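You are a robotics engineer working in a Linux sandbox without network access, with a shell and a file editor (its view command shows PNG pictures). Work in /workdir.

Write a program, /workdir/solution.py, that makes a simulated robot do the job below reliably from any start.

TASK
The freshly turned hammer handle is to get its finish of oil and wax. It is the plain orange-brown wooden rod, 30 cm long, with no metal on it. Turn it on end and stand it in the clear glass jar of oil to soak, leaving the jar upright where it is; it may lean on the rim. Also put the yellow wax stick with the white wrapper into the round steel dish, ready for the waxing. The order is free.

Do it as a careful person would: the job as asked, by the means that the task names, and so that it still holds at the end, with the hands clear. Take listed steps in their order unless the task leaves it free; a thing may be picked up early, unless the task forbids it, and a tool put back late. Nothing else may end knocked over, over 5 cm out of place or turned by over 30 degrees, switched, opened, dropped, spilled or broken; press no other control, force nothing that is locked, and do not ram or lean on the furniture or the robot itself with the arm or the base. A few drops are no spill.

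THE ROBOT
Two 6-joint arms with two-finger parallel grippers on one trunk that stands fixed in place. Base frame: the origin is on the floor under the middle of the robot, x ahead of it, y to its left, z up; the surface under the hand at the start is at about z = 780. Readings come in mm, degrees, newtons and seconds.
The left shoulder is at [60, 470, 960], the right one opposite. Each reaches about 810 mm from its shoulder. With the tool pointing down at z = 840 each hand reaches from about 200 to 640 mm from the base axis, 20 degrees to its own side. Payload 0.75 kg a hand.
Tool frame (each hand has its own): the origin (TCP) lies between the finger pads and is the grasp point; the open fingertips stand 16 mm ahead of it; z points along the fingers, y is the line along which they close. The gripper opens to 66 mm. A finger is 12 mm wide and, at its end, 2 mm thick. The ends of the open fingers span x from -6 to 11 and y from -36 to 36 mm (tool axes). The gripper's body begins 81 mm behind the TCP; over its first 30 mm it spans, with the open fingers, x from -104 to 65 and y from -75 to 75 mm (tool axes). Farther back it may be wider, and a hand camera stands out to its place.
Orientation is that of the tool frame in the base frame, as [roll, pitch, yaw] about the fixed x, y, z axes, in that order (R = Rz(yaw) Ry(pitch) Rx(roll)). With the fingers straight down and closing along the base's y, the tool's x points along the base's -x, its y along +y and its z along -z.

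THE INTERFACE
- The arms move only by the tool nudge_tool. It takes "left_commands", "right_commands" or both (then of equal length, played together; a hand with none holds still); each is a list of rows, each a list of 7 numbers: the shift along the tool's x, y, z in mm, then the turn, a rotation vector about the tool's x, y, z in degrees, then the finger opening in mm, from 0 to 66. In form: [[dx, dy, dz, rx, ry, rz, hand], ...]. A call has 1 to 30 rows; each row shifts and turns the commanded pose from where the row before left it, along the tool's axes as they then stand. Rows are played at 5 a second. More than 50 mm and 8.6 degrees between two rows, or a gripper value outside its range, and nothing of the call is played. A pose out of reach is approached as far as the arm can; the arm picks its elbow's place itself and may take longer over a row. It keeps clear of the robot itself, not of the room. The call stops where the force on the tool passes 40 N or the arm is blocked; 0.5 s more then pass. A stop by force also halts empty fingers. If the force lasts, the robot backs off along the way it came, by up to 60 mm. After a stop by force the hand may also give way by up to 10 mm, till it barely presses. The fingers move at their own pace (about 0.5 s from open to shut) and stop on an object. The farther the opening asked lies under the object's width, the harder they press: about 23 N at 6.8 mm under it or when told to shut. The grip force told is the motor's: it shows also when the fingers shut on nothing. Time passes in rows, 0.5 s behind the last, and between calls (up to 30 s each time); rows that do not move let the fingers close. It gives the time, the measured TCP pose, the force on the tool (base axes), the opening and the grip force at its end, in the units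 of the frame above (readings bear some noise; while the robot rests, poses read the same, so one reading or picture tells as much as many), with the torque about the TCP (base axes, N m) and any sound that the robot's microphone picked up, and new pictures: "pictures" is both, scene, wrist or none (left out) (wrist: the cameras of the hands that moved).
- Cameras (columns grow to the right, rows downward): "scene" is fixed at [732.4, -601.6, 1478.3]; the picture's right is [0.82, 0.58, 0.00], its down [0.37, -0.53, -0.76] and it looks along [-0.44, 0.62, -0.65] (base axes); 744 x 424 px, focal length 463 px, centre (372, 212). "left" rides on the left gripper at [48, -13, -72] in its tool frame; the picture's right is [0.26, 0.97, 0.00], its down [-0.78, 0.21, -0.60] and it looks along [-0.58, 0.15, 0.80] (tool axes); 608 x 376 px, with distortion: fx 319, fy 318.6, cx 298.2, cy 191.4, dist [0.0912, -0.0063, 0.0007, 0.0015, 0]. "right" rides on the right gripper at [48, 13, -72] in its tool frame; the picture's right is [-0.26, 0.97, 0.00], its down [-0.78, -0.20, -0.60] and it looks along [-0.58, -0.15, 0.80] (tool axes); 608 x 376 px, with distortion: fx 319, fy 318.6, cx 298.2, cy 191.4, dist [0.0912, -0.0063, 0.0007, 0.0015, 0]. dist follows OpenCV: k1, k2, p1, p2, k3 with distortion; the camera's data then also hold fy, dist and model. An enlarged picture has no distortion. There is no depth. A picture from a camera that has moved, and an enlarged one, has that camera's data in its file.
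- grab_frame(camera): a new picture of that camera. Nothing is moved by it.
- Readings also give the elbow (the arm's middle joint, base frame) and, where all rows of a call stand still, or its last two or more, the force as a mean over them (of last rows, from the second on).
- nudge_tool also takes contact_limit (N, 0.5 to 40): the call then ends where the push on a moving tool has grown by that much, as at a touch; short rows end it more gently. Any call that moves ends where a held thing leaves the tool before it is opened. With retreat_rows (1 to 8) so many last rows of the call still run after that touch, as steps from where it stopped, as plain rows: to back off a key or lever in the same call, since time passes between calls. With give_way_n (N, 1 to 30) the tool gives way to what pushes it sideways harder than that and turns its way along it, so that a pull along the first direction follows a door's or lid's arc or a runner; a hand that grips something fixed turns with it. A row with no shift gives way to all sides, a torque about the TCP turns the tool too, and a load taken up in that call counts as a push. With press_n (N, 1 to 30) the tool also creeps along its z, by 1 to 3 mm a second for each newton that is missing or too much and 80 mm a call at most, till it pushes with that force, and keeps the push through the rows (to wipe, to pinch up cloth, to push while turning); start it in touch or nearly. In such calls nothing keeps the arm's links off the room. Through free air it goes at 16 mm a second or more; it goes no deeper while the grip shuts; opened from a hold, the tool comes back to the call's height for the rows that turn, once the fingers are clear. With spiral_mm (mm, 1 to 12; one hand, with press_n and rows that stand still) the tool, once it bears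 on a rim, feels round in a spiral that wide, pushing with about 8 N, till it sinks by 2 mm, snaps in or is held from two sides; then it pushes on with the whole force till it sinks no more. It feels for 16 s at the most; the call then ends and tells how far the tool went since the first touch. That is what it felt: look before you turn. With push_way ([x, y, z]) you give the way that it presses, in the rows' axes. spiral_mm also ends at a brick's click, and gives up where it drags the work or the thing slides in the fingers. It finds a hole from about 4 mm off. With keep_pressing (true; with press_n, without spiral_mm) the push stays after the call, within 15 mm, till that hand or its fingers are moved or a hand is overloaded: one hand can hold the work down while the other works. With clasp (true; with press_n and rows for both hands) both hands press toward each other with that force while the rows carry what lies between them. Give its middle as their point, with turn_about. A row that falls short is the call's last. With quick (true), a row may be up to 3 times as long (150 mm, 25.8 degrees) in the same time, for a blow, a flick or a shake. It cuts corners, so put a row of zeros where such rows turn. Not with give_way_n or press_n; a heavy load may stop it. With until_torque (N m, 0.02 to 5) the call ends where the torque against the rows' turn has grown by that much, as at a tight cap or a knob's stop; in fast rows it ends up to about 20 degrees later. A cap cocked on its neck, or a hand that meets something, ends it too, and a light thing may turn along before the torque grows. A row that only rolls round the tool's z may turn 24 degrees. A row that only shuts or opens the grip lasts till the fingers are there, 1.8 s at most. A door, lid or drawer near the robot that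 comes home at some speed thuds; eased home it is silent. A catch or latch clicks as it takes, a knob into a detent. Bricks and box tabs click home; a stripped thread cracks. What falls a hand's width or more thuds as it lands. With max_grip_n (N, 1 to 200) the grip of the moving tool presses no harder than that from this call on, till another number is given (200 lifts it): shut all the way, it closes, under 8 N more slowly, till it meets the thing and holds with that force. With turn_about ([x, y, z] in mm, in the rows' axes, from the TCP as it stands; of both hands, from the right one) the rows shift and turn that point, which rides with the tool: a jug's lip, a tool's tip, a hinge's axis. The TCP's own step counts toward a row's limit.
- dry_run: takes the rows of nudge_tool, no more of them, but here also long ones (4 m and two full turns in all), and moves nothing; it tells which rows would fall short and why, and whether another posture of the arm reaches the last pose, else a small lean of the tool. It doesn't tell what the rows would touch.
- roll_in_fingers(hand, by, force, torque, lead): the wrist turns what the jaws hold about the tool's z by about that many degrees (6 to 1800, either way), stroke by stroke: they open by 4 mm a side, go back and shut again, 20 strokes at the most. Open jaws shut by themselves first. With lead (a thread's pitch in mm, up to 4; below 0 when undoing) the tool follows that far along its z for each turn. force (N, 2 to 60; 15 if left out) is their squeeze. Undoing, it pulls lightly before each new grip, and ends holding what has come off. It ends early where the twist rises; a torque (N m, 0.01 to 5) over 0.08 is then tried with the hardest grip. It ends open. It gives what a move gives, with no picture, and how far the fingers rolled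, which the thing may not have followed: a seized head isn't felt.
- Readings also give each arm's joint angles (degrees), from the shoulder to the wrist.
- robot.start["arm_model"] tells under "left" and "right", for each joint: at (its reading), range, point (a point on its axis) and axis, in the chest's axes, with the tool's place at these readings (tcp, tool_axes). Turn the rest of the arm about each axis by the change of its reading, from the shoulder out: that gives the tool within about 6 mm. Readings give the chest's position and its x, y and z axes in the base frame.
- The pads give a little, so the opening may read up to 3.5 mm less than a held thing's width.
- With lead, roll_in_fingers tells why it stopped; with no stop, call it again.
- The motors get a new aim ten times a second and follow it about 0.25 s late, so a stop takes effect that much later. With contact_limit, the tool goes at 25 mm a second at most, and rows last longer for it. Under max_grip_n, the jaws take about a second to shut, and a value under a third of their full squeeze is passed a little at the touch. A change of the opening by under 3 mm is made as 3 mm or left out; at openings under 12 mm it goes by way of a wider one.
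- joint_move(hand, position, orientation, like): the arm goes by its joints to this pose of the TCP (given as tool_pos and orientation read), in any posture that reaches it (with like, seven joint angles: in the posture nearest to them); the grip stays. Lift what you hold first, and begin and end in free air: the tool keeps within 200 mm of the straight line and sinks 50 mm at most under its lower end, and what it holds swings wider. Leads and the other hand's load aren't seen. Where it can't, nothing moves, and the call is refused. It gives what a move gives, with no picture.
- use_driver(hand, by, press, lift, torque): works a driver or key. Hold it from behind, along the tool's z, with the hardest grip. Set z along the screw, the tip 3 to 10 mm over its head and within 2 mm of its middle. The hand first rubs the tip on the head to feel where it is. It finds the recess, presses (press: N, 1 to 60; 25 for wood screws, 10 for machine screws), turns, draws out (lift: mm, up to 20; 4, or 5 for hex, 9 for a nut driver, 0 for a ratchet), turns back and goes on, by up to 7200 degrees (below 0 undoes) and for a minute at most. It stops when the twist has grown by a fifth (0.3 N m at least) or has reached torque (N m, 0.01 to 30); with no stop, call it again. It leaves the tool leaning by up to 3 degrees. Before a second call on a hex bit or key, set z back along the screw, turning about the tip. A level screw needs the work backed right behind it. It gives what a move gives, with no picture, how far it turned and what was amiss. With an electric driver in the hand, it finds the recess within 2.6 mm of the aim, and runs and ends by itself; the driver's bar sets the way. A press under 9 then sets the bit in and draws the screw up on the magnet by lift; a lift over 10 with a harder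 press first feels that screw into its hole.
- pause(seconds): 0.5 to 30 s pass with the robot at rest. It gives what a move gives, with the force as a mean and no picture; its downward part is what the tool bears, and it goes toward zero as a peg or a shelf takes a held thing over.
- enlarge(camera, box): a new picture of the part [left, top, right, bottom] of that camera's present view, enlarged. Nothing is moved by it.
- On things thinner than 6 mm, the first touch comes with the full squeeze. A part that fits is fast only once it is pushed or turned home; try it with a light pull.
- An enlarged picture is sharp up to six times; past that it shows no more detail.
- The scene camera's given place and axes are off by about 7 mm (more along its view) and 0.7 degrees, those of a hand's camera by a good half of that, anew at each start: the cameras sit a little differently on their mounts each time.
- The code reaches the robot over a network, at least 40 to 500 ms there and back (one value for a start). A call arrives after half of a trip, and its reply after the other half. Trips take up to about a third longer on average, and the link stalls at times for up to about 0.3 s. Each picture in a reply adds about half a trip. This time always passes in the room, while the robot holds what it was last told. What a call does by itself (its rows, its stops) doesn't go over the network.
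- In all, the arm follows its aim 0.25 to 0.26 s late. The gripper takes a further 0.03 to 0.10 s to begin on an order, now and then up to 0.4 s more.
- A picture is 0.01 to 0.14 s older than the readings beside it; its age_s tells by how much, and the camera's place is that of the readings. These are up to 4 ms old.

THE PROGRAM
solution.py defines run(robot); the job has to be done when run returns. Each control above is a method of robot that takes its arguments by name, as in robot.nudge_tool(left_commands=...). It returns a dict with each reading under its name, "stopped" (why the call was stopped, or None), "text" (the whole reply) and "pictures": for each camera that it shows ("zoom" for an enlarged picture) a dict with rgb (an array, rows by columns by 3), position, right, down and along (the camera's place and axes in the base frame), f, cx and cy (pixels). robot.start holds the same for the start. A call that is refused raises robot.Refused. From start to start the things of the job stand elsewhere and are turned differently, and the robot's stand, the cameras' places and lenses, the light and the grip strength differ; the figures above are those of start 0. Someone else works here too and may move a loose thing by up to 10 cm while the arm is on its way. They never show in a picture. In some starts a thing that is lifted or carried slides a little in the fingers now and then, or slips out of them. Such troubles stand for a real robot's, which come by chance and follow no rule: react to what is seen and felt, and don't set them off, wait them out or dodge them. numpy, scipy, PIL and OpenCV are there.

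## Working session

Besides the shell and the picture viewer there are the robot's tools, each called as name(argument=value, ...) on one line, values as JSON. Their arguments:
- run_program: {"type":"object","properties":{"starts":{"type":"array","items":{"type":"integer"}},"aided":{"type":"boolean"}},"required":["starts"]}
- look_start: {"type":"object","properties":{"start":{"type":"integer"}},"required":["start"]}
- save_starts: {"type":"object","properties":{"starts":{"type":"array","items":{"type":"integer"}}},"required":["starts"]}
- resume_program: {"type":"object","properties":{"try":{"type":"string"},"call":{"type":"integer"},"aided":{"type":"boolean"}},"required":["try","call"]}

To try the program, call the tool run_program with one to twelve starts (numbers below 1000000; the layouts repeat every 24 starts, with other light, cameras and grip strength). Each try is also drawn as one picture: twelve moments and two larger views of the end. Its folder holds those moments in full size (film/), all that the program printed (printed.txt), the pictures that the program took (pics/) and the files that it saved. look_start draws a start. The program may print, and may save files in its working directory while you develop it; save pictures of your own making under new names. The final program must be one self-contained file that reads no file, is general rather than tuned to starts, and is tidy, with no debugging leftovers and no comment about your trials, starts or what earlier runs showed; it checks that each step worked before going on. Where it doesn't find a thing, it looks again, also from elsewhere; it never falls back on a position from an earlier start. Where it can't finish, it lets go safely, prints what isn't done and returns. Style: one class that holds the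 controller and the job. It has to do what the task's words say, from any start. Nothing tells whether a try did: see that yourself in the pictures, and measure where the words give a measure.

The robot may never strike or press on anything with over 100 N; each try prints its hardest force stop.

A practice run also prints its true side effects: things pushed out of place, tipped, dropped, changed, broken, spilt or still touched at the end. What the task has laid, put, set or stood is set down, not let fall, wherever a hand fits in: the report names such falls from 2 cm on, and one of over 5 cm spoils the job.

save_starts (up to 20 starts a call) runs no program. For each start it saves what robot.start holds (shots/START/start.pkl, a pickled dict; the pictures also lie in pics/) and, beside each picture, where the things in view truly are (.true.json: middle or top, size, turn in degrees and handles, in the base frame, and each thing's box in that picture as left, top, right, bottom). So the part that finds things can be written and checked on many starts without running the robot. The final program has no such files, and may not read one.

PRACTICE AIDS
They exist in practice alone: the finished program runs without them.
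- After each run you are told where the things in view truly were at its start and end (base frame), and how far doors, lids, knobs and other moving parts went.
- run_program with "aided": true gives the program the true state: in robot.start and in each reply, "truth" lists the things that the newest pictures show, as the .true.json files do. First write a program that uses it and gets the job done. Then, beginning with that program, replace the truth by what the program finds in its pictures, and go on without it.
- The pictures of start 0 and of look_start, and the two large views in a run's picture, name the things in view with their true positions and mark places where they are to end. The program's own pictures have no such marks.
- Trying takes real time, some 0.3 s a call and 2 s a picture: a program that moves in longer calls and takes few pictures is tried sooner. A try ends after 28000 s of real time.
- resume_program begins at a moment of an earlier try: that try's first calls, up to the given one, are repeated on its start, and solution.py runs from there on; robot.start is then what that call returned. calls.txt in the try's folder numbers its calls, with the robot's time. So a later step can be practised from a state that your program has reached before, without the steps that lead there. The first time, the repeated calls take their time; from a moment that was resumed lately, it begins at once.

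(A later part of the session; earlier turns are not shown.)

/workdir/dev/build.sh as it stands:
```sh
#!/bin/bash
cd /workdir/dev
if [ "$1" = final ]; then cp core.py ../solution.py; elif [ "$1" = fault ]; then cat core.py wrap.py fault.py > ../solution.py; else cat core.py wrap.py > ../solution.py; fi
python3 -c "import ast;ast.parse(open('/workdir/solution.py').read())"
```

```bash
cd /workdir/dev && cat wrap.py; cat fault.py; cat ed.py
```

```text
# ---- development wrapper
import copy, pickle, time, traceback
np.set_printoptions(precision=1, suppress=True, linewidth=200)
TRUE = {'hammer handle': 'handle', 'wax stick': 'wax', 'jar of finishing oil': 'jar', 'steel oil dish': 'dish'}
MOSAIC = False
LOG = open('log.txt', 'w')
def log(*a): print(*a, file=LOG, flush=True)
class Spy:
    def __init__(self, robot):
        self.r = robot; self.start = robot.start; self.Refused = robot.Refused; self.n = 0; self.pics = []; self.truth = {}; self.last = robot.start
    def __getattr__(self, name):
        def call(**k):
            try: r = getattr(self.r, name)(**k)
            except self.Refused as e:
                log('   refused', name, str(e)[:200]); raise
            self.n += 1
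            if name == 'enlarge':
                p = dict(r['pictures']['zoom']); p['rgb'] = cv2.imencode('.png', p['rgb'])[1]; self.pics.append(p)
                for t in r.get('truth') or []:
                    if t['name'] in TRUE: self.truth[TRUE[t['name']]] = t
            else:
                self.last = r
                if r['stopped']: log(f'   #{self.n} stopped:', r['stopped'][:90])
                if 'sound' in r: log(f'   #{self.n} sound', r['sound'])
            return r
        return call
class Debug(FinishingJob):
    records = []; fits = []; count = 0
    def refine(self, view, shape, guess, play, reach=5.0):
        fit = super().refine(view, shape, guess, play, reach); self.fits.append((shape, view.pose.copy(), fit)); return fit
    def traced(self, method, *a):
        state = copy.deepcopy({k: v for k, v in self.__dict__.items() if k not in ('robot', 'overview')})
        self.robot.pics = []; self.fits.clear(); self.robot.truth = {}
        out = None
        try:
            self.depth += 1; out = getattr(super(), method)(*a); return out
        finally:
            self.depth -= 1
            a = tuple(None if isinstance(x, SimpleNamespace) else x for x in a); self.records.append((method, a, state, list(self.robot.pics), dict(self.robot.truth))); k = len(self.records) - 1
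            names = {id(s): n for n, s in SHAPES.items()}
            log(f'[{k}] #{self.robot.n} {method}{a} -> {out}:', ' '.join(f'{f.view.camera[0]}:{names.get(id(s), "f")[0]} {f.score:.2f}/{f.seen:.2f}' for s, _, f in self.fits))
            ims = {}
            for s, P, f in self.fits:
                v = copy.copy(f.view); v.pose = P
                if id(f.view) not in ims:
                    im = v.rgb[..., ::-1].copy(); im[v.clear == 0] = im[v.clear == 0] // 2 + np.uint8([50, 0, 0]); ims[id(f.view)] = im
                for u in self.project(v, place(f.pose, self.outline(v, s, f.pose, 4.0)[0]))[0]:
                    if abs(u).max() < 5000: cv2.circle(ims[id(f.view)], (int(u[0] * 4), int(u[1] * 4)), 4, (255, 255, 0) if f.score > .45 else (0, 0, 255), -1, 16, 2)
            for j, im in enumerate(ims.values()): cv2.imwrite(f'd{k:02d}_{j}.jpg', im)
            if method == 'look':
                log('      bias', *[f'{h[0]} {a_.shift} {np.degrees(Rotation.from_matrix(a_.twist).as_rotvec())}' for h, a_ in self.arms.items()])
                if self.load:
                    n = self.load.name; v = STICKS[n].vessel; T = self.robot.truth; X = self.things[n]
                    log('      held', self.load.held[:3, 3], 'axis', self.load.held[:3, 0] * 100, 'rel', X[:3, 3] - self.things[v][:3, 3], 'dir', X[:3, 0] * 100,
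                        *(['TRUE', np.array(T[n]['centre']) - [*T[v]['centre'][:2], TABLE], T[n]['tilt'], T[n]['yaw']] if n in T and v in T else []))
    def look(self, wanted, cameras, landmarks=False): return self.traced('look', wanted, cameras, landmarks)
    def calibrate(self, *a): return self.traced('calibrate', *a)
    def refresh(self): return self.traced('refresh') if not self.inner else super().refresh()
    inner = False
    def in_vessel(self, camera, name, rival=0): return super().in_vessel(camera, name, rival) if self.depth else self.traced('in_vessel', camera, name, rival)
    depth = 0
    def find(self, name, whole=None):
        out = self.traced('find', name, whole)
        if name in self.things: log('      at', self.things[name][:3, 3], self.things[name][:3, 0] * 100, name in self.done)
    def choose_grasp(self, name):
        t = time.time(); h, g, f = super().choose_grasp(name); z = g[:3, 2]
        log(f'GRASP {name} {h} at {g[0,3]:.0f} tilt {np.degrees(np.arcsin(z[0])):.0f} lean {np.degrees(np.arctan2(z[1],-z[2])):.0f} x{np.sign(g[0,0])} flip {f} {time.time()-t:.1f}s'); return h, g, f
    def push(self, hand, shift, spin=np.zeros(3), step=15.0):
        a = self.arms[hand].reading; r = super().push(hand, shift, spin, step); d, w = offset(a, self.arms[hand].reading)
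        log(f'   #{self.robot.n} push {hand[0]} {shift} {np.degrees(spin)} got {d} {np.degrees(w)} F {np.array(self.robot.last[hand+"_ft_force"])} gap {self.arms[hand].gap} z {self.tool(hand)[2,3]:.1f}'); return r
    def swing(self, hand, joints):
        r = super().swing(hand, joints); log(f'   #{self.robot.n} swing {hand[0]} {joints} -> {self.arms[hand].joints - joints} at {self.tool(hand)[:3,3]} gap {self.arms[hand].gap} t {self.robot.last["clock"]}'); return r
    def set_fingers(self, hand, opening):
        super().set_fingers(hand, opening); log(f'   #{self.robot.n} fingers {hand[0]} {opening} -> {self.arms[hand].gap} {self.robot.last[hand+"_grasp_force"]}')
    def attempt(self, step, *a):
        def logged(*b):
            try: return step(*b)
            except Exception as e:
                log('SETBACK', repr(e)); raise
        return super().attempt(logged, *a)
    def follow(self, hand, joints):
        r = super().follow(hand, joints); log(f'   #{self.robot.n} follow {hand[0]} {joints} -> {self.arms[hand].joints - joints} at {self.tool(hand)[:3,3]} gap {self.arms[hand].gap} {r}'); return r
    def choose_spot(self, onward):
        r = super().choose_spot(onward); log('SPOT', onward, round(r[0], 1)); return r
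    def nearest_berth(self):
        s, f = super().nearest_berth(); X = s[2] @ self.load.held
        log('      berth', X[:3, 0] * 100, 'cost', self.strain(self.load.hand, s, self.load.name)[0]); return s, f
    def put(self): log('PUT'); return super().put()
    def lay_down(self, *a): log('LAY', a[0][:2, 3], a[0][:2, 0] * 100); return super().lay_down(*a)
    def set_down(self, *a): log('SET DOWN'); return super().set_down(*a)
def run(robot):
    if MOSAIC:
        H, W = robot.start['pictures']['scene']['rgb'].shape[:2]; tiles = []
        for j in range(4):
            for i in range(4):
                p = dict(robot.enlarge(camera='scene', box=[i * W // 4, j * H // 4, (i + 1) * W // 4, (j + 1) * H // 4])['pictures']['zoom']); p['rgb'] = cv2.imencode('.jpg', p['rgb'][..., ::-1], [1, 97])[1]; tiles.append(p)
        pickle.dump((dict(robot.start), tiles), open('mosaic.pkl', 'wb'))
    J = Debug(Spy(robot)); t = time.time(); c = time.process_time()
    try: J.run()
    except Exception: log(traceback.format_exc()); print(traceback.format_exc()[-700:])
    log('END', J.robot.last['clock'], 'calls', J.robot.n, 'real', round(time.time() - t), 'cpu', round(time.process_time() - c))
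    pickle.dump(J.records, open('records.pkl', 'wb'))


# ---- fault injection (practice only)
KINDS = ['vessel-late', 'drop-lift', 'drop-route', 'drop-route', 'drop-over']
class Faulty(Debug):
    blind_refresh = 0; blind_look = 0; fired = False; drop = None
    def setup(self):
        seed = int(abs(sum(self.robot.start['left_tool_pos']) * 1000 + self.robot.start['right_tool_pos'][0] * 77)) % 2**31
        self.rng = np.random.default_rng(seed)
        self.kind = KINDS[self.rng.integers(len(KINDS))]; self.victim = ['wax', 'handle'][self.rng.integers(2)]
        print('FAULT', self.kind, self.victim); log('FAULT', self.kind, self.victim)
    def wrong(self, name):
        for _ in range(200):
            a = self.rng.uniform(0, 6.28); d = self.rng.uniform(30, 100) * np.array([np.cos(a), np.sin(a), 0])
            new = moved(self.things[name], d, UP * self.rng.uniform(-.4, .4) * (name in STICKS))
            pts = self.stick_balls(name, new)[0] if name in STICKS else new[None, :3, 3]
            ok = 290 < new[0, 3] < 640 and new[1, 3] < 230
            for o, P in self.things.items():
                if o != name and not (self.load and self.load.name == o):
                    q = self.stick_balls(o, P)[0] if o in STICKS else P[None, :3, 3]
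                    ok &= norm(pts[:, None, :2] - q[:, :2], axis=-1).min() > 30 + sum(55 if x in VESSELS else 16 for x in (o, name))
            if ok: break
        self.things[name] = new; self.fired = True; log('INJECT', name, d); print('INJECT', name, d.round())
    def refresh(self):
        if self.blind_refresh: self.blind_refresh -= 1; return False
        return super().refresh()
    def look(self, wanted, cameras, landmarks=False):
        if self.blind_look: self.blind_look -= 1; return True
        if self.drop == 'look' and self.load and self.load.name in wanted: self.let_slip()
        return super().look(wanted, cameras, landmarks)
    def pick(self, name):
        if not self.fired and name == self.victim and self.kind.startswith('stick'):
            self.wrong(name); self.blind_refresh = 1; self.blind_look = int(self.kind[-1]) - 1
        return super().pick(name)
    def let_slip(self):
        self.drop = None; hand = self.load.hand; log('INJECT drop at', self.things[self.load.name][:3, 3]); print('INJECT drop at', self.things[self.load.name][:3, 3].round())
        self.robot.nudge_tool(**{f'{hand}_commands': [[0, 0, 0, 0, 0, 0, 45]] * 3})
        self.note(self.robot.nudge_tool(**{f'{hand}_commands': [[0, 0, 0, 0, 0, 0, 0]] * 4}), hand)
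    def swing(self, hand, joints):
        r = super().swing(hand, joints)
        if self.drop == 'swing' and self.load and self.load.hand == hand: self.let_slip()
        return r
    def put(self):
        name = self.load.name
        if not self.fired and name == self.victim:
            if self.kind.startswith('vessel'):
                self.wrong(STICKS[name].vessel); self.blind_refresh = 1; self.blind_look = int(self.kind == 'vessel-late')
            elif self.kind == 'slide':
                d, a = self.rng.uniform(-15, 15), self.rng.choice([-1, 1]) * self.rng.uniform(10, 22); self.fired = True
                self.load.held = pose(rotation=turn('Y', a)) @ self.load.held @ pose([d, 0, 0]); print('INJECT slide', round(d), round(a))
            elif self.kind.startswith('drop'):
                self.fired = True; self.drop = {'drop-route': 'swing', 'drop-over': 'look'}.get(self.kind)
                if not self.drop: self.let_slip()
        return super().put()
def run(robot):
    J = Faulty(Spy(robot)); t = time.time(); c = time.process_time(); J.setup()
    try: J.run()
    except Exception: log(traceback.format_exc()); print(traceback.format_exc()[-700:])
    log('END', J.robot.last['clock'], 'calls', J.robot.n, 'real', round(time.time() - t), 'cpu', round(time.process_time() - c))
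    J.records[:] = [(m, a, {k: v for k, v in s.items() if k != 'rng'}, p, t) for m, a, s, p, t in J.records]
    pickle.dump(J.records, open('records.pkl', 'wb'))
class Ed:
    def __init__(s,f='core.py'): s.f=f; s.s=open(f).read()
    def rep(s,a,b,n=1):
        assert s.s.count(a)==n,(a,s.s.count(a)); s.s=s.s.replace(a,b)
    def between(s,a,b,new):
        assert s.s.count(a)==1,(a,s.s.count(a)); i=s.s.index(a); j=s.s.index(b,i+1); s.s=s.s[:i]+new+s.s[j:]
    def save(s): open(s.f,'w').write(s.s)
```

```bash
cd /workdir; grep -n -B14 -A25 "too tight" runs/023_start229/log.txt | cut -c1-230; echo ------; grep -n -A3 "#10[0-9]\|#9[5-9]" runs/023_start226/log.txt | cut -c1-220 | head -50
```

```text
42-      bias l [ 7.4 -6.6  3.6] [-1.  -2.6  1.5] r [13.1  1.4 -0.2] [-2.1  2.1 -6.5]
43-      held [-10.4   0.    6.8] axis [95.3 -0.  30.3] rel [ 143.9 -226.1   68.3] dir [66.2 74.9  3.3] TRUE [ 152. -219.   70.] 10 45.0
44-   #42 swing r [ 44.   40.6  62.4 167.  -63.1   3.8] -> [-0.1  0.8 -0.2  0.3  0.3 -0.1] at [520.2 -92.8 885.3] gap 24.7 t 39.4
45-   #43 swing r [ 61.3  49.3  55.1 141.1 -35.3  61. ] -> [-0.1 -1.6  0.9  0.6 -0.5 -0.6] at [468.1 100.7 919.6] gap 24.7 t 41.0
46-[13] #46 look({'wax': 60, 'dish': 18}, ['scene', 'left', 'right'], False) -> True: s:w 0.75/0.32 s:d 0.87/0.82 l:w 0.84/0.71 l:d 0.92/1.00 r:w 0.86/0.42 r:d 0.15/0.06
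47-      bias l [ 7.6 -3.2  2.8] [-0.5 -3.   1.5] r [8.9 5.6 6.8] [ 1.3  2.9 -2.1]
48-      held [-2.7 -0.   9.3] axis [94.9  0.  31.5] rel [  8.3   9.7 139.7] dir [74.3 35.5 56.7] TRUE [  9.  10. 138.] 36 26.0
49-      berth [71.8 41.5 55.9] cost [5.3 5.3]
50-   #47 push r [ -1.4  -4.8 -32.5] [-5.7 -2.4  0.3] got [ -0.1  -0.2 -22.9] [-4.  -3.2  0.4] F [3.6 2.8 3.4] gap 24.7 z 903.7
51-   #48 push r [-1.9 -5.8  0. ] [-0.  0. -0.] got [ -3.6  -8.7 -19.8] [-1.7  0.8 -0.2] F [ 8.2 16.2 -1.2] gap 24.7 z 883.9
52-   #49 push r [ 2.3  4.1 10.2] [-0.  0. -0.] got [ 1.5  3.2 11.7] [-0.2  0.   0.2] F [ -7.4 -17.   -2.2] gap 24.7 z 895.6
53-[14] #52 look({'wax': 60, 'dish': 18}, ['scene', 'left', 'right'], False) -> True: s:w 0.77/0.32 s:d 0.86/0.82 l:w 0.68/0.71 l:d 0.91/0.81 r:w 0.72/0.41 r:d 0.04/0.02
54-      bias l [ 5.1 -6.8  3. ] [-1.3 -2.8  0.5] r [10.5  7.   0.1] [ 2.3  8.  -1.7]
55-      held [0.1 0.  3.6] axis [91.6  0.  40.2] rel [  5.6   3.3 107.9] dir [71.8 41.9 55.5] TRUE [  6.   3. 106.] 34 31.0
56:SETBACK RuntimeError('this way into the dish is too tight')
57-   #53 push r [-1.6 -1.5 36.6] [-3.3  4.1 -0.5] got [-1.3  2.  45.5] [-2.4  3.7 -0.5] F [-14.2 -27.1  -3.2] gap 24.5 z 934.4
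58-PUT
59-[15] #56 refresh() -> False: s:d 0.88/0.84 s:j 0.75/1.00 s:h 0.99/1.00 s:h 0.55/1.00
60-SPOT True 1.8
61-LAY [380. -40.] [ 86.6 -50. ]
62-   #57 swing l [ 23.  -27.3 109.2   1.2 100.9  -1.2] -> [-0.  -1.1  0.8  0.1 -0.3 -0.4] at [ 246.4  381.4 1099.8] gap 66.1 t 56.1
63-   #58 swing r [ 59.9  42.2  67.4 163.6 -73.3  97.2] -> [ 0.2  0.9 -0.5 -0.2 -0.2 -0.3] at [377.9 -38.6 843.9] gap 24.5 t 57.6
64-SET DOWN
65-   #59 push r [ -0.  -0. -20.] [0. 0. 0.] got [ 0.   1.  -6.3] [ 1.1 -0.3 -0.2] F [ 7.  13.1  1.3] gap 24.5 z 837.6
66-   #60 push r [ -0.  -0. -20.] [0. 0. 0.] got [  0.6   1.2 -14.5] [ 0.7 -0.4 -0.1] F [-0.5  0.9  4.8] gap 24.5 z 823.1
67-   #61 push r [ -0.  -0. -20.] [0. 0. 0.] got [  0.2   0.3 -18.6] [ 0.2 -0.1 -0. ] F [1.9 5.1 4.7] gap 24.5 z 804.5
68-   #62 push r [-0. -0. -7.] [0. 0. 0.] got [ 0.7  0.1 -4.8] [-0.1 -0.1  0.1] F [-2.3 -0.9  8.8] gap 24.5 z 799.7
69-   #63 push r [-0. -0. -7.] [0. 0. 0.] got [ 1.1  1.2 -0.5] [ 0.4 -0.5 -0.1] F [-5.5 -7.5 14.3] gap 24.3 z 799.2
70-   #64 push r [ 0.   0.  12.7] [0. 0. 0.] got [-0.7 -0.9  0.3] [-0.4  0.3  0.2] F [-4.9 -8.3  1.5] gap 24.3 z 799.5
71-   #65 fingers r 44 -> 44.3 0.0
72-   #66 push r [ 0.  0. 70.] [0. 0. 0.] got [-1.5 -4.3 50.3] [-2.1  1.3 -0. ] F [-2.8 -3.1 -8.7] gap 44.3 z 849.4
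73-   #67 push r [ 1.5  4.3 19.7] [ 2.1 -1.3  0. ] got [ 2.4  4.3 20.9] [ 2.1 -1.2 -0. ] F [ 5.7 10.6 -4.3] gap 44.3 z 870.3
74-   #68 swing r [ 22.3 -35.3 114.2   2.5  93.2  -0.7] -> [-0.1 -1.2 -0.3  0.4 -0.2 -0. ] at [ 247.8 -379.9 1104.9] gap 44.3 t 75.2
75-[16] #70 find('dish', None) -> None: s:d 0.90/1.00
76-      at [460.6  99.  780. ] [100.   0.   0.] False
77-[17] #72 find('wax', None) -> None: s:w 1.00/1.00 s:w 0.11/1.00 s:w 0.23/1.00 s:w 0.18/1.00 s:w 0.19/1.00
78-      at [386.1 -40.6 791. ] [ 88.1 -47.3   0. ] False
79-[18] #73 find('jar', None) -> None: s:j 0.76/1.00
80-      at [635.2 -27.3 780. ] [100.   0.   0.] False
81-[19] #75 find('handle', None) -> None: s:h 0.99/1.00 s:h 0.58/1.00 s:h 0.34/1.00 s:h 0.47/1.00
------
104:   #95 fingers l 58 -> 57.7 0.0
105:   #96 swing l [ 40.9  48.   40.5  -2.5  72.5 105.1] -> [-0.1 -1.4 -0.   0.2  0.6 -0.5] at [550.4  54.7 948.7] gap 57.7 t 113.0
106:[26] #99 refresh() -> False: s:j 0.72/0.68 s:h 0.90/1.00 s:h 0.53/1.00
107:   #100 push l [ -2.5   1.3 -69.3] [3.8 4.4 0.2] got [ -2.1   2.1 -68.5] [3.3 4.2 0.4] F [-17.   15.   -0.3] gap 57.7 z 880.2
108:[27] #101 look({'handle': 17.5}, ['left'], True) -> True: l:h 0.97/0.80 l:d 0.08/0.04 l:j 0.61/0.33
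109-      bias l [  8.5 -16.9  -2. ] [-2.4 -1.1 -1.1] r [ -5.8 -28.8  -5.4] [ 2.2 -0.2  2.1]
110:   #102 push l [ 16.9  15.3 -39.1] [ 0. -0.  0.] got [ 14.6  13.9 -36.4] [-0.2 -0.4  0.1] F [ 4.4 -3.5  5.7] gap 57.7 z 843.0
111:   #103 push l [2.3 1.4 0. ] [0. 0. 0.] got [ 1.5  2.6 -3.3] [ 0.1  0.3 -0.1] F [-24.5  19.5  -1.1] gap 57.7 z 839.7
112:[28] #104 look({'handle': 17.5}, ['left'], True) -> True: l:h 0.97/0.73 l:d 0.00/0.00 l:j 0.26/0.16
113-      bias l [  8.6 -16.7  -1.4] [-2.3 -0.9 -1.2] r [ -5.8 -28.8  -5.4] [ 2.2 -0.2  2.1]
114:   #105 push l [  5.3  -9.  -34.2] [ 0. -0.  0.] got [  5.3  -7.5 -34.5] [ 0.3  0.4 -0. ] F [-17.8  14.7   3.5] gap 57.7 z 805.8
115:   #106 fingers l 0 -> 26.9 33.3
116:   #107 push l [-11.5   4.2  54. ] [ 0.9 -0.2  0.6] got [-13.8   4.6  26.9] [2.3 1.5 0.3] F [ 21.7 -16.9  -6.6] gap 26.9 z 832.8
117:   #108 push l [ 2.3 -0.4 27.1] [-1.4 -1.8  0.3] got [ 2.6 -0.5 25.3] [-1.  -1.6  0.4] F [ 28.8 -24.   -3.1] gap 26.9 z 858.1
118-PUT
119-[29] #110 refresh() -> False: 
120-   #110 fingers r 66.0 -> 65.9 0.0
```

```bash
cd /workdir/dev && cp core.py core_v5.py && ./build.sh && echo built
```

```text
built
```

run_program(starts=[110,111,112,113,114,115,116,117,118,119,120,121])

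```text
start 110: the program ran to its end; ended at 165 s after 154 calls; force stops 0; side effects: none; picture: runs/024_start110/film.png
truly, at the start (base frame, mm): hammer handle middle [393.0, -170.0, 796.0], turned 0.0 degrees; jar of finishing oil middle [537.0, 80.0, 835.0], turned -165.0 degrees; wax stick middle [491.0, -49.0, 791.0], turned -39.0 degrees; steel oil dish middle [479.0, 226.0, 803.0], turned 65.0 degrees; centre punch middle [517.0, -228.0, 786.0], turned -86.0 degrees; caliper leg middle [596.0, -212.0, 784.0], turned to 0.0 degrees (shut 0.0, open 45.0)
truly, at the end (base frame, mm): hammer handle middle [536.0, 77.0, 934.0], turned 50.0 degrees; jar of finishing oil middle [537.0, 80.0, 835.0], turned -165.0 degrees; wax stick middle [481.0, 218.0, 817.0], turned -1.0 degrees; steel oil dish middle [488.0, 223.0, 803.0], turned 65.0 degrees; coarse sanding block middle [530.0, -440.0, 795.0], turned -94.0 degrees; centre punch middle [517.0, -228.0, 786.0], turned -86.0 degrees
truly, parts that move: caliper leg turns from 0 (shut) to 45 (open) degrees: 0 at the start, 0 to 0 on the way, 0 at the end
Done: the wax is in the dish.
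Done: the handle is in the jar.

start 111: the program ran to its end; ended at 130 s after 113 calls; force stops 0; side effects: none; picture: runs/024_start111/film.png
truly, at the start (base frame, mm): hammer handle middle [393.0, -120.0, 796.0], turned 0.0 degrees; jar of finishing oil middle [536.0, 225.0, 835.0], turned 14.0 degrees; wax stick middle [484.0, 3.0, 791.0], turned -75.0 degrees; steel oil dish middle [306.0, 159.0, 803.0], turned -13.0 degrees; centre punch middle [517.0, -178.0, 786.0], turned -86.0 degrees; caliper leg middle [596.0, -161.0, 784.0], turned to 0.0 degrees (shut 0.0, open 45.0)
truly, at the end (base frame, mm): hammer handle middle [507.0, 215.0, 928.0], turned -12.0 degrees; jar of finishing oil middle [536.0, 225.0, 835.0], turned 14.0 degrees; wax stick middle [308.0, 166.0, 816.0], turned -89.0 degrees; steel oil dish middle [305.0, 160.0, 803.0], turned -13.0 degrees; coarse sanding block middle [530.0, -390.0, 795.0], turned -94.0 degrees; centre punch middle [517.0, -178.0, 786.0], turned -86.0 degrees
truly, parts that move: caliper leg turns from 0 (shut) to 45 (open) degrees: 0 at the start, 0 to 0 on the way, 0 at the end
Done: the wax is in the dish.
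Done: the handle is in the jar.

start 112: the program ran to its end; ended at 164 s after 115 calls; force stops 0; side effects: none; picture: runs/024_start112/film.png
truly, at the start (base frame, mm): hammer handle middle [393.0, -220.0, 796.0], turned 0.0 degrees; jar of finishing oil middle [517.0, 138.0, 835.0], turned -140.0 degrees; wax stick middle [537.0, -172.0, 791.0], turned 5.0 degrees; steel oil dish middle [360.0, 65.0, 803.0], turned 108.0 degrees; centre punch middle [517.0, -278.0, 786.0], turned -86.0 degrees; caliper leg middle [596.0, -261.0, 784.0], turned to 0.0 degrees (shut 0.0, open 45.0); coarse sanding block middle [530.0, -490.0, 795.0], turned -94.0 degrees; outside calipers middle [645.0, -286.0, 781.0], turned -90.0 degrees
truly, at the end (base frame, mm): hammer handle middle [515.0, 136.0, 934.0], turned 75.0 degrees; jar of finishing oil middle [517.0, 138.0, 835.0], turned -140.0 degrees; wax stick middle [369.0, 70.0, 817.0], turned 14.0 degrees; steel oil dish middle [360.0, 65.0, 803.0], turned 108.0 degrees; centre punch middle [517.0, -278.0, 786.0], turned -86.0 degrees; coarse sanding block middle [530.0, -490.0, 795.0], turned -94.0 degrees
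truly, parts that move: caliper leg turns from 0 (shut) to 45 (open) degrees: 0 at the start, 0 to 0 on the way, 0 at the end; banjo lock lever turns from 0 (shut) to 50 (open) degrees: -0 at the start, -0 to -0 on the way, -0 at the end
Done: the wax is in the dish.
Done: the handle is in the jar.

start 113: the program ran to its end; ended at 197 s after 137 calls; force stops 0; side effects: none; picture: runs/024_start113/film.png
truly, at the start (base frame, mm): hammer handle middle [393.0, -170.0, 796.0], turned 0.0 degrees; jar of finishing oil middle [622.0, 52.0, 835.0], turned 178.0 degrees; wax stick middle [519.0, -89.0, 791.0], turned 167.0 degrees; steel oil dish middle [412.0, 168.0, 803.0], turned 94.0 degrees; centre punch middle [517.0, -228.0, 786.0], turned -86.0 degrees
truly, at the end (base frame, mm): hammer handle middle [643.0, 36.0, 933.0], turned 47.0 degrees; jar of finishing oil middle [622.0, 52.0, 835.0], turned 178.0 degrees; wax stick middle [416.0, 171.0, 816.0], turned -136.0 degrees; steel oil dish middle [412.0, 168.0, 803.0], turned 94.0 degrees; coarse sanding block middle [530.0, -440.0, 795.0], turned -94.0 degrees
truly, parts that move: caliper leg turns from 0 (shut) to 45 (open) degrees: 0 at the start, 0 to 0 on the way, 0 at the end; banjo lock lever turns from 0 (shut) to 50 (open) degrees: -0 at the start, -0 to -0 on the way, -0 at the end; left bench drawer slides from 0 (shut) to 340 (open) mm: 0 at the start, 0 to 0 on the way, 0 at the end; tool rest lock lever turns from 0 (shut) to 90 (open) degrees: 0 at the start, 0 to 0 on the way, 0 at the end; tool rest turns from -25 (shut) to 25 (open) degrees: 0 at the start, 0 to 0 on the way, 0 at the end; tool rest post slides from -24 (shut) to 25 (open) mm: -0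 at the start, -0 to -0 on the way, -0 at the end
Done: the wax is in the dish.
Done: the handle is in the jar.

start 114: the program ran to its end; ended at 208 s after 164 calls; force stops 0; side effects: none; picture: runs/024_start114/film.png
truly, at the start (base frame, mm): hammer handle middle [393.0, -120.0, 796.0], turned 0.0 degrees; jar of finishing oil middle [584.0, 78.0, 835.0], turned 26.0 degrees; wax stick middle [506.0, -69.0, 791.0], turned 29.0 degrees; steel oil dish middle [457.0, 219.0, 803.0], turned 103.0 degrees; centre punch middle [517.0, -178.0, 786.0], turned -86.0 degrees; caliper leg middle [596.0, -161.0, 784.0], turned to 0.0 degrees (shut 0.0, open 45.0)
truly, at the end (base frame, mm): hammer handle middle [584.0, 74.0, 934.0], turned 58.0 degrees; jar of finishing oil middle [584.0, 78.0, 835.0], turned 26.0 degrees; wax stick middle [466.0, 223.0, 817.0], turned 57.0 degrees; steel oil dish middle [458.0, 219.0, 803.0], turned 103.0 degrees; coarse sanding block middle [530.0, -390.0, 795.0], turned -94.0 degrees
truly, parts that move: caliper leg turns from 0 (shut) to 45 (open) degrees: 0 at the start, 0 to 0 on the way, 0 at the end; tool rest lock lever turns from 0 (shut) to 90 (open) degrees: 0 at the start, 0 to 0 on the way, 0 at the end; banjo lock lever turns from 0 (shut) to 50 (open) degrees: -0 at the start, -0 to -0 on the way, -0 at the end
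Done: the wax is in the dish.
Done: the handle is in the jar.

start 115: the program ran to its end; ended at 219 s after 172 calls; force stops 0; side effects: none; picture: runs/024_start115/film.png
truly, at the start (base frame, mm): hammer handle middle [393.0, -120.0, 796.0], turned 0.0 degrees; jar of finishing oil middle [524.0, 106.0, 835.0], turned -173.0 degrees; wax stick middle [528.0, 23.0, 791.0], turned -14.0 degrees; steel oil dish middle [338.0, 211.0, 803.0], turned -70.0 degrees; centre punch middle [517.0, -178.0, 786.0], turned -86.0 degrees; caliper leg middle [596.0, -162.0, 784.0], turned to 0.0 degrees (shut 0.0, open 45.0)
truly, at the end (base frame, mm): hammer handle middle [524.0, 105.0, 934.0], turned 73.0 degrees; jar of finishing oil middle [524.0, 106.0, 835.0], turned -173.0 degrees; wax stick middle [331.0, 213.0, 816.0], turned 15.0 degrees; steel oil dish middle [336.0, 213.0, 803.0], turned -70.0 degrees; centre punch middle [517.0, -178.0, 786.0], turned -86.0 degrees; caliper leg middle [596.0, -162.0, 784.0], turned to 0.0 degrees (shut 0.0, open 45.0); outside calipers middle [645.0, -186.0, 781.0], turned -90.0 degrees
truly, parts that move: caliper leg turns from 0 (shut) to 45 (open) degrees: 0 at the start, 0 to 0 on the way, 0 at the end
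Done: the wax is in the dish.
Done: the handle is in the jar.

start 116: the program ran to its end; ended at 173 s after 160 calls; force stops 0; side effects: none; picture: runs/024_start116/film.png
truly, at the start (base frame, mm): hammer handle middle [393.0, -120.0, 796.0], turned 0.0 degrees; jar of finishing oil middle [593.0, 148.0, 835.0], turned -46.0 degrees; wax stick middle [573.0, -20.0, 791.0], turned 66.0 degrees; steel oil dish middle [366.0, 170.0, 803.0], turned 110.0 degrees; centre punch middle [517.0, -178.0, 786.0], turned -86.0 degrees; caliper leg middle [596.0, -162.0, 784.0], turned to 0.0 degrees (shut 0.0, open 45.0)
truly, at the end (base frame, mm): hammer handle middle [591.0, 146.0, 934.0], turned -16.0 degrees; jar of finishing oil middle [593.0, 148.0, 835.0], turned -47.0 degrees; wax stick middle [366.0, 180.0, 817.0], turned 81.0 degrees; steel oil dish middle [366.0, 170.0, 803.0], turned 110.0 degrees; coarse sanding block middle [530.0, -390.0, 795.0], turned -94.0 degrees
truly, parts that move: caliper leg turns from 0 (shut) to 45 (open) degrees: 0 at the start, 0 to 0 on the way, 0 at the end
Done: the wax is in the dish.
Done: the handle is in the jar.

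start 117: the program ran to its end; ended at 121 s after 110 calls; force stops 0; side effects: none; picture: runs/024_start117/film.png
truly, at the start (base frame, mm): hammer handle middle [393.0, -170.0, 796.0], turned 0.0 degrees; jar of finishing oil middle [615.0, 16.0, 835.0], turned -159.0 degrees; wax stick middle [517.0, -11.0, 791.0], turned -118.0 degrees; steel oil dish middle [333.0, 189.0, 803.0], turned -2.0 degrees; centre punch middle [517.0, -228.0, 786.0], turned -86.0 degrees
truly, at the end (base frame, mm): hammer handle middle [644.0, 11.0, 932.0], turned 52.0 degrees; jar of finishing oil middle [615.0, 16.0, 835.0], turned -159.0 degrees; wax stick middle [339.0, 191.0, 816.0], turned -139.0 degrees; steel oil dish middle [333.0, 189.0, 803.0], turned -2.0 degrees; coarse sanding block middle [530.0, -440.0, 795.0], turned -94.0 degrees
truly, parts that move: caliper leg turns from 0 (shut) to 45 (open) degrees: 0 at the start, 0 to 0 on the way, 0 at the end; left bench drawer slides from 0 (shut) to 340 (open) mm: 0 at the start, 0 to 0 on the way, 0 at the end; tool rest lock lever turns from 0 (shut) to 90 (open) degrees: 0 at the start, 0 to 0 on the way, 0 at the end; banjo lock lever turns from 0 (shut) to 50 (open) degrees: -0 at the start, -0 to -0 on the way, -0 at the end; tool rest post slides from -24 (shut) to 25 (open) mm: -0 at the start, -0 to -0 on the way, -0 at the end; tool rest turns from -25 (shut) to 25 (open) degrees: 0 at the start, 0 to 0 on the way, 0 at the end
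Done: the wax is in the dish.
Done: the handle is in the jar.

start 118: the program ran to its end; ended at 154 s after 117 calls; force stops 0; side effects: none; picture: runs/024_start118/film.png
truly, at the start (base frame, mm): hammer handle middle [393.0, -220.0, 796.0], turned 0.0 degrees; jar of finishing oil middle [498.0, 91.0, 835.0], turned -80.0 degrees; wax stick middle [525.0, -147.0, 791.0], turned -171.0 degrees; steel oil dish middle [356.0, 60.0, 803.0], turned -129.0 degrees; centre punch middle [517.0, -278.0, 786.0], turned -86.0 degrees
truly, at the end (base frame, mm): hammer handle middle [500.0, 86.0, 934.0], turned 47.0 degrees; jar of finishing oil middle [498.0, 91.0, 835.0], turned -80.0 degrees; wax stick middle [356.0, 65.0, 816.0], turned 89.0 degrees; steel oil dish middle [356.0, 60.0, 803.0], turned -129.0 degrees; centre punch middle [517.0, -278.0, 786.0], turned -86.0 degrees; coarse sanding block middle [530.0, -490.0, 795.0], turned -94.0 degrees
truly, parts that move: caliper leg turns from 0 (shut) to 45 (open) degrees: 0 at the start, 0 to 0 on the way, 0 at the end; banjo lock lever turns from 0 (shut) to 50 (open) degrees: -0 at the start, -0 to -0 on the way, -0 at the end
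Done: the wax is in the dish.
Done: the handle is in the jar.

start 119: the program ran to its end; ended at 133 s after 116 calls; force stops 0; side effects: none; picture: runs/024_start119/film.png
truly, at the start (base frame, mm): hammer handle middle [393.0, -220.0, 796.0], turned 0.0 degrees; jar of finishing oil middle [604.0, 17.0, 835.0], turned -55.0 degrees; wax stick middle [519.0, -95.0, 791.0], turned -35.0 degrees; steel oil dish middle [298.0, 174.0, 803.0], turned 31.0 degrees; centre punch middle [517.0, -278.0, 786.0], turned -86.0 degrees
truly, at the end (base frame, mm): hammer handle middle [602.0, 18.0, 934.0], turned 46.0 degrees; jar of finishing oil middle [604.0, 17.0, 835.0], turned -55.0 degrees; wax stick middle [302.0, 177.0, 816.0], turned 45.0 degrees; steel oil dish middle [298.0, 174.0, 803.0], turned 31.0 degrees; centre punch middle [517.0, -278.0, 786.0], turned -86.0 degrees; coarse sanding block middle [530.0, -490.0, 795.0], turned -94.0 degrees
truly, parts that move: caliper leg turns from 0 (shut) to 45 (open) degrees: 0 at the start, 0 to 0 on the way, 0 at the end; banjo lock lever turns from 0 (shut) to 50 (open) degrees: -0 at the start, -0 to -0 on the way, -0 at the end; left bench drawer slides from 0 (shut) to 340 (open) mm: 0 at the start, 0 to 0 on the way, 0 at the end; right bench drawer slides from 0 (shut) to 340 (open) mm: 0 at the start, 0 to 0 on the way, 0 at the end; tool rest lock lever turns from 0 (shut) to 90 (open) degrees: 0 at the start, 0 to 0 on the way, 0 at the end; tool rest post slides from -24 (shut) to 25 (open) mm: -0 at the start, -0 to -0 on the way, -0 at the end
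Done: the wax is in the dish.
Done: the handle is in the jar.

start 120: the program ran to its end; ended at 170 s after 160 calls; force stops 4, the hardest at 51 N; side effects: none; picture: runs/024_start120/film.png
truly, at the start (base frame, mm): hammer handle middle [393.0, -220.0, 796.0], turned 0.0 degrees; jar of finishing oil middle [532.0, 104.0, 835.0], turned 59.0 degrees; wax stick middle [580.0, -40.0, 791.0], turned 70.0 degrees; steel oil dish middle [297.0, 132.0, 803.0], turned -40.0 degrees; centre punch middle [517.0, -278.0, 786.0], turned -86.0 degrees
truly, at the end (base frame, mm): hammer handle middle [529.0, 100.0, 934.0], turned 56.0 degrees; jar of finishing oil middle [532.0, 104.0, 835.0], turned 59.0 degrees; wax stick middle [295.0, 130.0, 816.0], turned -111.0 degrees; steel oil dish middle [293.0, 126.0, 803.0], turned -39.0 degrees; coarse sanding block middle [530.0, -490.0, 795.0], turned -94.0 degrees; centre punch middle [517.0, -278.0, 786.0], turned -86.0 degrees
truly, parts that move: caliper leg turns from 0 (shut) to 45 (open) degrees: 0 at the start, 0 to 0 on the way, 0 at the end; banjo lock lever turns from 0 (shut) to 50 (open) degrees: -0 at the start, -0 to -0 on the way, -0 at the end; tool rest lock lever turns from 0 (shut) to 90 (open) degrees: 0 at the start, 0 to 0 on the way, 0 at the end
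Setback: the right arm was stopped: stopped (right hand): the force on the tool passed its limit at 40 N (the readings are from after the stop); the commanded pose is now the measured one
Setback: the fingers missed the handle
Done: the wax is in the dish.
Done: the handle is in the jar.

start 121: the program ran to its end; ended at 153 s after 112 calls; force stops 0; side effects: none; picture: runs/024_start121/film.png
truly, at the start (base frame, mm): hammer handle middle [393.0, -220.0, 796.0], turned 0.0 degrees; jar of finishing oil middle [568.0, -36.0, 835.0], turned 113.0 degrees; wax stick middle [489.0, -180.0, 791.0], turned -15.0 degrees; steel oil dish middle [431.0, 149.0, 803.0], turned -83.0 degrees; centre punch middle [517.0, -278.0, 786.0], turned -86.0 degrees; caliper leg middle [596.0, -261.0, 784.0], turned to 0.0 degrees (shut 0.0, open 45.0)
truly, at the end (base frame, mm): hammer handle middle [570.0, -38.0, 934.0], turned 14.0 degrees; jar of finishing oil middle [568.0, -36.0, 835.0], turned 113.0 degrees; wax stick middle [435.0, 153.0, 816.0], turned 58.0 degrees; steel oil dish middle [431.0, 149.0, 803.0], turned -83.0 degrees; coarse sanding block middle [530.0, -490.0, 795.0], turned -94.0 degrees; centre punch middle [517.0, -278.0, 786.0], turned -86.0 degrees
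truly, parts that move: caliper leg turns from 0 (shut) to 45 (open) degrees: 0 at the start, 0 to 0 on the way, 0 at the end; banjo lock lever turns from 0 (shut) to 50 (open) degrees: -0 at the start, -0 to -0 on the way, -0 at the end
Done: the wax is in the dish.
Done: the handle is in the jar.
```

```bash
cd /workdir; grep -n -B32 -A32 "SETBACK RuntimeError('the right arm was stopped" runs/024_start120/log.txt | cut -c1-230
```

```text
8-      at [523.6 106.8 780. ] [100.   0.   0.] False
9-[5] #9 find('handle', None) -> None: s:h 0.99/1.00 s:h 0.61/1.00 s:h 0.08/1.00 s:h 0.07/1.00
10-      at [ 385.1 -221.5  796.3] [ -1.7 100.    0. ] False
11-[6] #10 look({}, ['left'], True) -> True: l:d 1.00/0.46 l:w 0.33/0.25 l:j 0.84/1.00 l:h 0.40/0.16
12-      bias l [-9.6 -2.5  5.3] [ 1.6  1.6 -2.5] r [0. 0. 0.] [0. 0. 0.]
13-[7] #11 look({}, ['right'], True) -> True: r:d 0.91/0.41 r:w 0.92/1.00 r:j 0.00/0.05 r:h 0.98/1.00
14-      bias l [-9.6 -2.5  5.3] [ 1.6  1.6 -2.5] r [-6.2  2.6  4. ] [ 0.6 -1.  -3.7]
15-GRASP wax right at -20 tilt 20 lean -12 x1.0 flip 0 2.0s
16-   #12 swing l [ 25.1 -27.5 109.7  -1.5  96.1  -2.6] -> [ 0.2 -1.  -0.2  0.  -0.2  0.4] at [ 248.2  380.  1104.9] gap 66.0 t 8.6
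17-   #13 fingers r 44 -> 44.0 0.1
18-   #14 swing r [ 39.1  41.6  56.2   0.9  53.1 149.3] -> [ 0.1 -1.8  0.7 -0.1  0.5 -0.2] at [543.7 -64.4 947.2] gap 44.0 t 11.9
19-[8] #18 refresh() -> False: s:w 0.90/1.00 s:w 0.21/1.00 s:j 0.78/1.00 s:h 0.97/0.91 s:h 0.65/0.89
20-   #19 push r [  0.6  -1.3 -69.5] [-3.   4.3 -0.8] got [  0.5  -1.5 -66.2] [-2.5  4.1 -0.8] F [-13.1  -9.5   3. ] gap 44.0 z 881.0
21-[9] #20 look({'wax': 17.5}, ['right'], True) -> True: r:w 0.97/0.80 r:d 0.00/0.00 r:j 0.01/0.12 r:h 0.00/0.00
22-      bias l [-9.6 -2.5  5.3] [ 1.6  1.6 -2.5] r [-6.1  6.9 -3.6] [-0.8 -1.7 -5.2]
23-   #21 push r [  7.4  -8.3 -34.7] [ 1.1  1.8 -0.8] got [  9.5  -8.  -31.2] [ 1.1  1.4 -0.9] F [3.8 2.8 5.4] gap 44.0 z 842.2
24-[10] #22 look({'wax': 17.5}, ['right'], True) -> True: r:w 1.00/0.72 r:d 0.00/0.00 r:j 0.00/0.00 r:h 0.00/0.03
25-      bias l [-9.6 -2.5  5.3] [ 1.6  1.6 -2.5] r [-6.6  7.6 -3.2] [-1.  -2.7 -5.6]
26-   #23 push r [ 10.8  12.2 -38.2] [0. 0. 0.] got [  9.7   8.5 -44.4] [-0.5  0.8  0. ] F [-21.6 -17.1   4.6] gap 44.0 z 798.2
27-   #24 push r [1.1 3.7 6.2] [ 0. -0. -0.] got [1.3 4.9 6. ] [ 0.3 -0.2 -0. ] F [-25.2 -19.    1.8] gap 44.0 z 804.2
28-   #25 fingers r 0 -> 25.9 21.7
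29-   #26 push r [-11.1   2.1  53.7] [ 1.4 -0.1  0.1] got [-11.7   0.7  27.2] [ 0.2  1.3 -0.1] F [24.7 18.8 -6. ] gap 25.4 z 831.7
30-   #27 push r [ 0.6  1.4 26.5] [ 1.2 -1.4  0.2] got [-0.3  2.5 25.2] [ 1.2 -0.8  0.4] F [18.3 15.9 -4.3] gap 25.4 z 856.9
31-PUT
32-[11] #30 refresh() -> False: s:d 0.71/0.70 s:j 0.79/0.95 s:h 0.96/0.77 s:h 0.65/0.72
33-   #30 fingers l 66.0 -> 66.0 0.1
34-   #31 swing l [ 86.6 -25.4 139.  -29.3  52.3  63.8] -> [-0.3 -2.3 -0.2  0.4  0.3 -0.2] at [143.5 217.  977.1] gap 66.0 t 27.4
35-[12] #33 look({'dish': 18}, ['scene', 'left'], False) -> True: s:d 0.71/0.68 l:d 0.93/1.00
36-      bias l [-16.5   1.5   3.7] [ 1.8  0.9 -2.4] r [-6.6  7.6 -3.2] [-1.  -2.7 -5.6]
37-      held [12.9  0.  19. ] axis [94.7  0.  32.1] rel [ 274.1 -169.5   64.7] dir [32.9 94.4  2.1]
38-   #34 swing r [41.8 33.9 48.   5.  76.3 87.5] -> [-0.2  0.9 -0.4  0.1  0.  -0. ] at [ 483.5  -57.9 1023.5] gap 25.3 t 29.9
39-   #35 stopped: stopped (right hand): the force on the tool passed its limit at 40 N (the readings are fro
40:SETBACK RuntimeError('the right arm was stopped: stopped (right hand): the force on the tool passed its limit at 40 N (the readings are from after the stop); the commanded pose is now the measured one')
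41-PUT
42-[13] #38 refresh() -> False: s:d 0.84/0.79 s:j 0.80/1.00 s:h 0.98/1.00 s:h 0.59/1.00
43-   #38 fingers l 66.0 -> 66.0 0.0
44-[14] #40 look({'dish': 18}, ['scene', 'left'], False) -> True: s:d 0.81/0.79 l:d 0.92/0.85
45-      bias l [-17.2   1.1   2.5] [ 1.4  0.6 -2.3] r [-6.6  7.6 -3.2] [-1.  -2.7 -5.6]
46-      held [12.9  0.  19. ] axis [94.7  0.  32.1] rel [  0.2  -0.6 110.8] dir [-19.2 -70.3 -68.5]
47-[15] #43 look({'wax': 60, 'dish': 18}, ['scene', 'left', 'right'], False) -> True: s:w 0.85/0.72 s:d 0.83/0.79 l:w 0.96/0.85 l:d 0.92/0.85 r:w 0.71/0.53 r:d 0.71/0.32
48-      bias l [-17.1   0.    1.4] [ 1.4  0.4 -2.7] r [-13.7   4.5   0.2] [ 9.3 -0.5 -2.6]
49-      held [13.9 -0.  23. ] axis [93.2 -0.  36.3] rel [ -4.1  -5.  110.4] dir [-17.8 -70.8 -68.3]
50-      berth [-29.4 -63.  -71.9] cost [  3.8 155.4]
51-   #44 push r [7.3 2.3 2. ] [ 5.5  6.8 -2.8] got [  7.2   2.5 -13.5] [ 4.5  6.8 -2.9] F [13.4 28.8  3.4] gap 25.3 z 903.4
52-   #45 push r [ 0.2  1.  16.7] [ 0. -0.  0.] got [-1.  -0.5 14.2] [-0.2  0.6  0.1] F [ -5.7 -12.9  -9.2] gap 25.3 z 917.6
53-   #46 push r [1.9 1.8 0. ] [ 0. -0. -0.] got [ 2.1  2.2 13.4] [ 0.9 -0.4  0.1] F [-11.4 -23.1  -7.1] gap 25.3 z 931.0
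54-[16] #49 look({'wax': 60, 'dish': 18}, ['scene', 'left', 'right'], False) -> True: s:w 0.77/0.85 s:d 0.80/0.84 l:w 0.96/0.87 l:d 0.94/0.91 r:w 0.65/0.60 r:d 0.60/0.27
55-      bias l [-14.4   3.2   1.6] [ 2.3  0.4 -2.1] r [-13.9   3.6   0.2] [10.  -0.5 -1.4]
56-      held [13.5 -0.  24. ] axis [93.3 -0.  35.9] rel [  0.9   1.8 123. ] dir [-31.1 -63.2 -71. ]
57-      berth [-29.4 -63.  -71.9] cost [ 3.5 64.7]
58-   #50 push r [ -0.3  -1.7 -49.8] [ 0. -0.  0.] got [  1.5   1.  -38.4] [ 0.8 -0.5 -0.2] F [0.9 4.4 3.9] gap 25.3 z 892.6
59-   #51 push r [-2.3 -3.7  0. ] [-0.  0.  0.] got [ -2.4  -5.1 -15.7] [-1.1  0.5 -0. ] F [10.5 22.6  0.6] gap 25.2 z 876.9
60-[17] #54 look({'wax': 24, 'dish': 18}, ['scene', 'left', 'right'], False) -> True: s:w 0.64/0.85 s:d 0.79/0.72 l:w 0.93/0.82 l:d 0.87/0.69 r:w 0.66/0.51 r:d 0.80/0.36
61-      bias l [-10.8  10.7   1.1] [3.3 0.1 1.3] r [-13.7   4.1  -0.7] [12.7  0.3  1.3]
62-      held [13.4 -0.  22.6] axis [92.  -0.  39.1] rel [-0.4 -2.6 69.1] dir [-32.9 -61.3 -71.8]
63-      berth [-32.8 -56.8 -75.5] cost [ 1.4 61.8]
64-SET DOWN
65-   #55 push r [ -0.   -0.  -12.6] [0. 0. 0.] got [ 0.2  0.  -7.5] [ 0.5 -0.4 -0.1] F [ 9.  17.7  2.7] gap 25.2 z 868.5
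66-   #56 push r [-0. -0. -7.] [0. 0. 0.] got [ 0.   0.2 -2.6] [ 0.2 -0.   0.1] F [1.6 4.3 1.8] gap 25.2 z 865.9
67-   #57 push r [-0. -0. -7.] [0. 0. 0.] got [ 0.5  0.7 -2.9] [ 0.4 -0.2 -0.1] F [ 5.  10.5  4.2] gap 25.2 z 863.0
68-   #58 push r [-0. -0. -7.] [0. 0. 0.] got [ 0.1  0.4 -2.4] [ 0.3 -0.1  0. ] F [4.  7.8 5.5] gap 25.2 z 860.6
69-   #59 push r [-0. -0. -7.] [0. 0. 0.] got [ 0.3  0.5 -4.7] [ 0.3 -0.1 -0. ] F [-0.4  0.7  5.9] gap 25.2 z 855.9
70-   #60 push r [-0. -0. -7.] [0. 0. 0.] got [ 0.7  1.5 -3.4] [ 0.4 -0.2 -0. ] F [0.  0.4 7.1] gap 24.6 z 852.5
71-   #61 push r [-0. -0. -7.] [0. 0. 0.] got [ 1.   1.6 -2.5] [ 0.6 -0.4  0.2] F [4.  9.4 9.7] gap 24.2 z 850.0
72-   #62 push r [-0. -0. -7.] [0. 0. 0.] got [ 0.8  1.3 -3. ] [ 0.4 -0.1  0. ] F [ 2.8  5.6 10.9] gap 24.2 z 847.0
```

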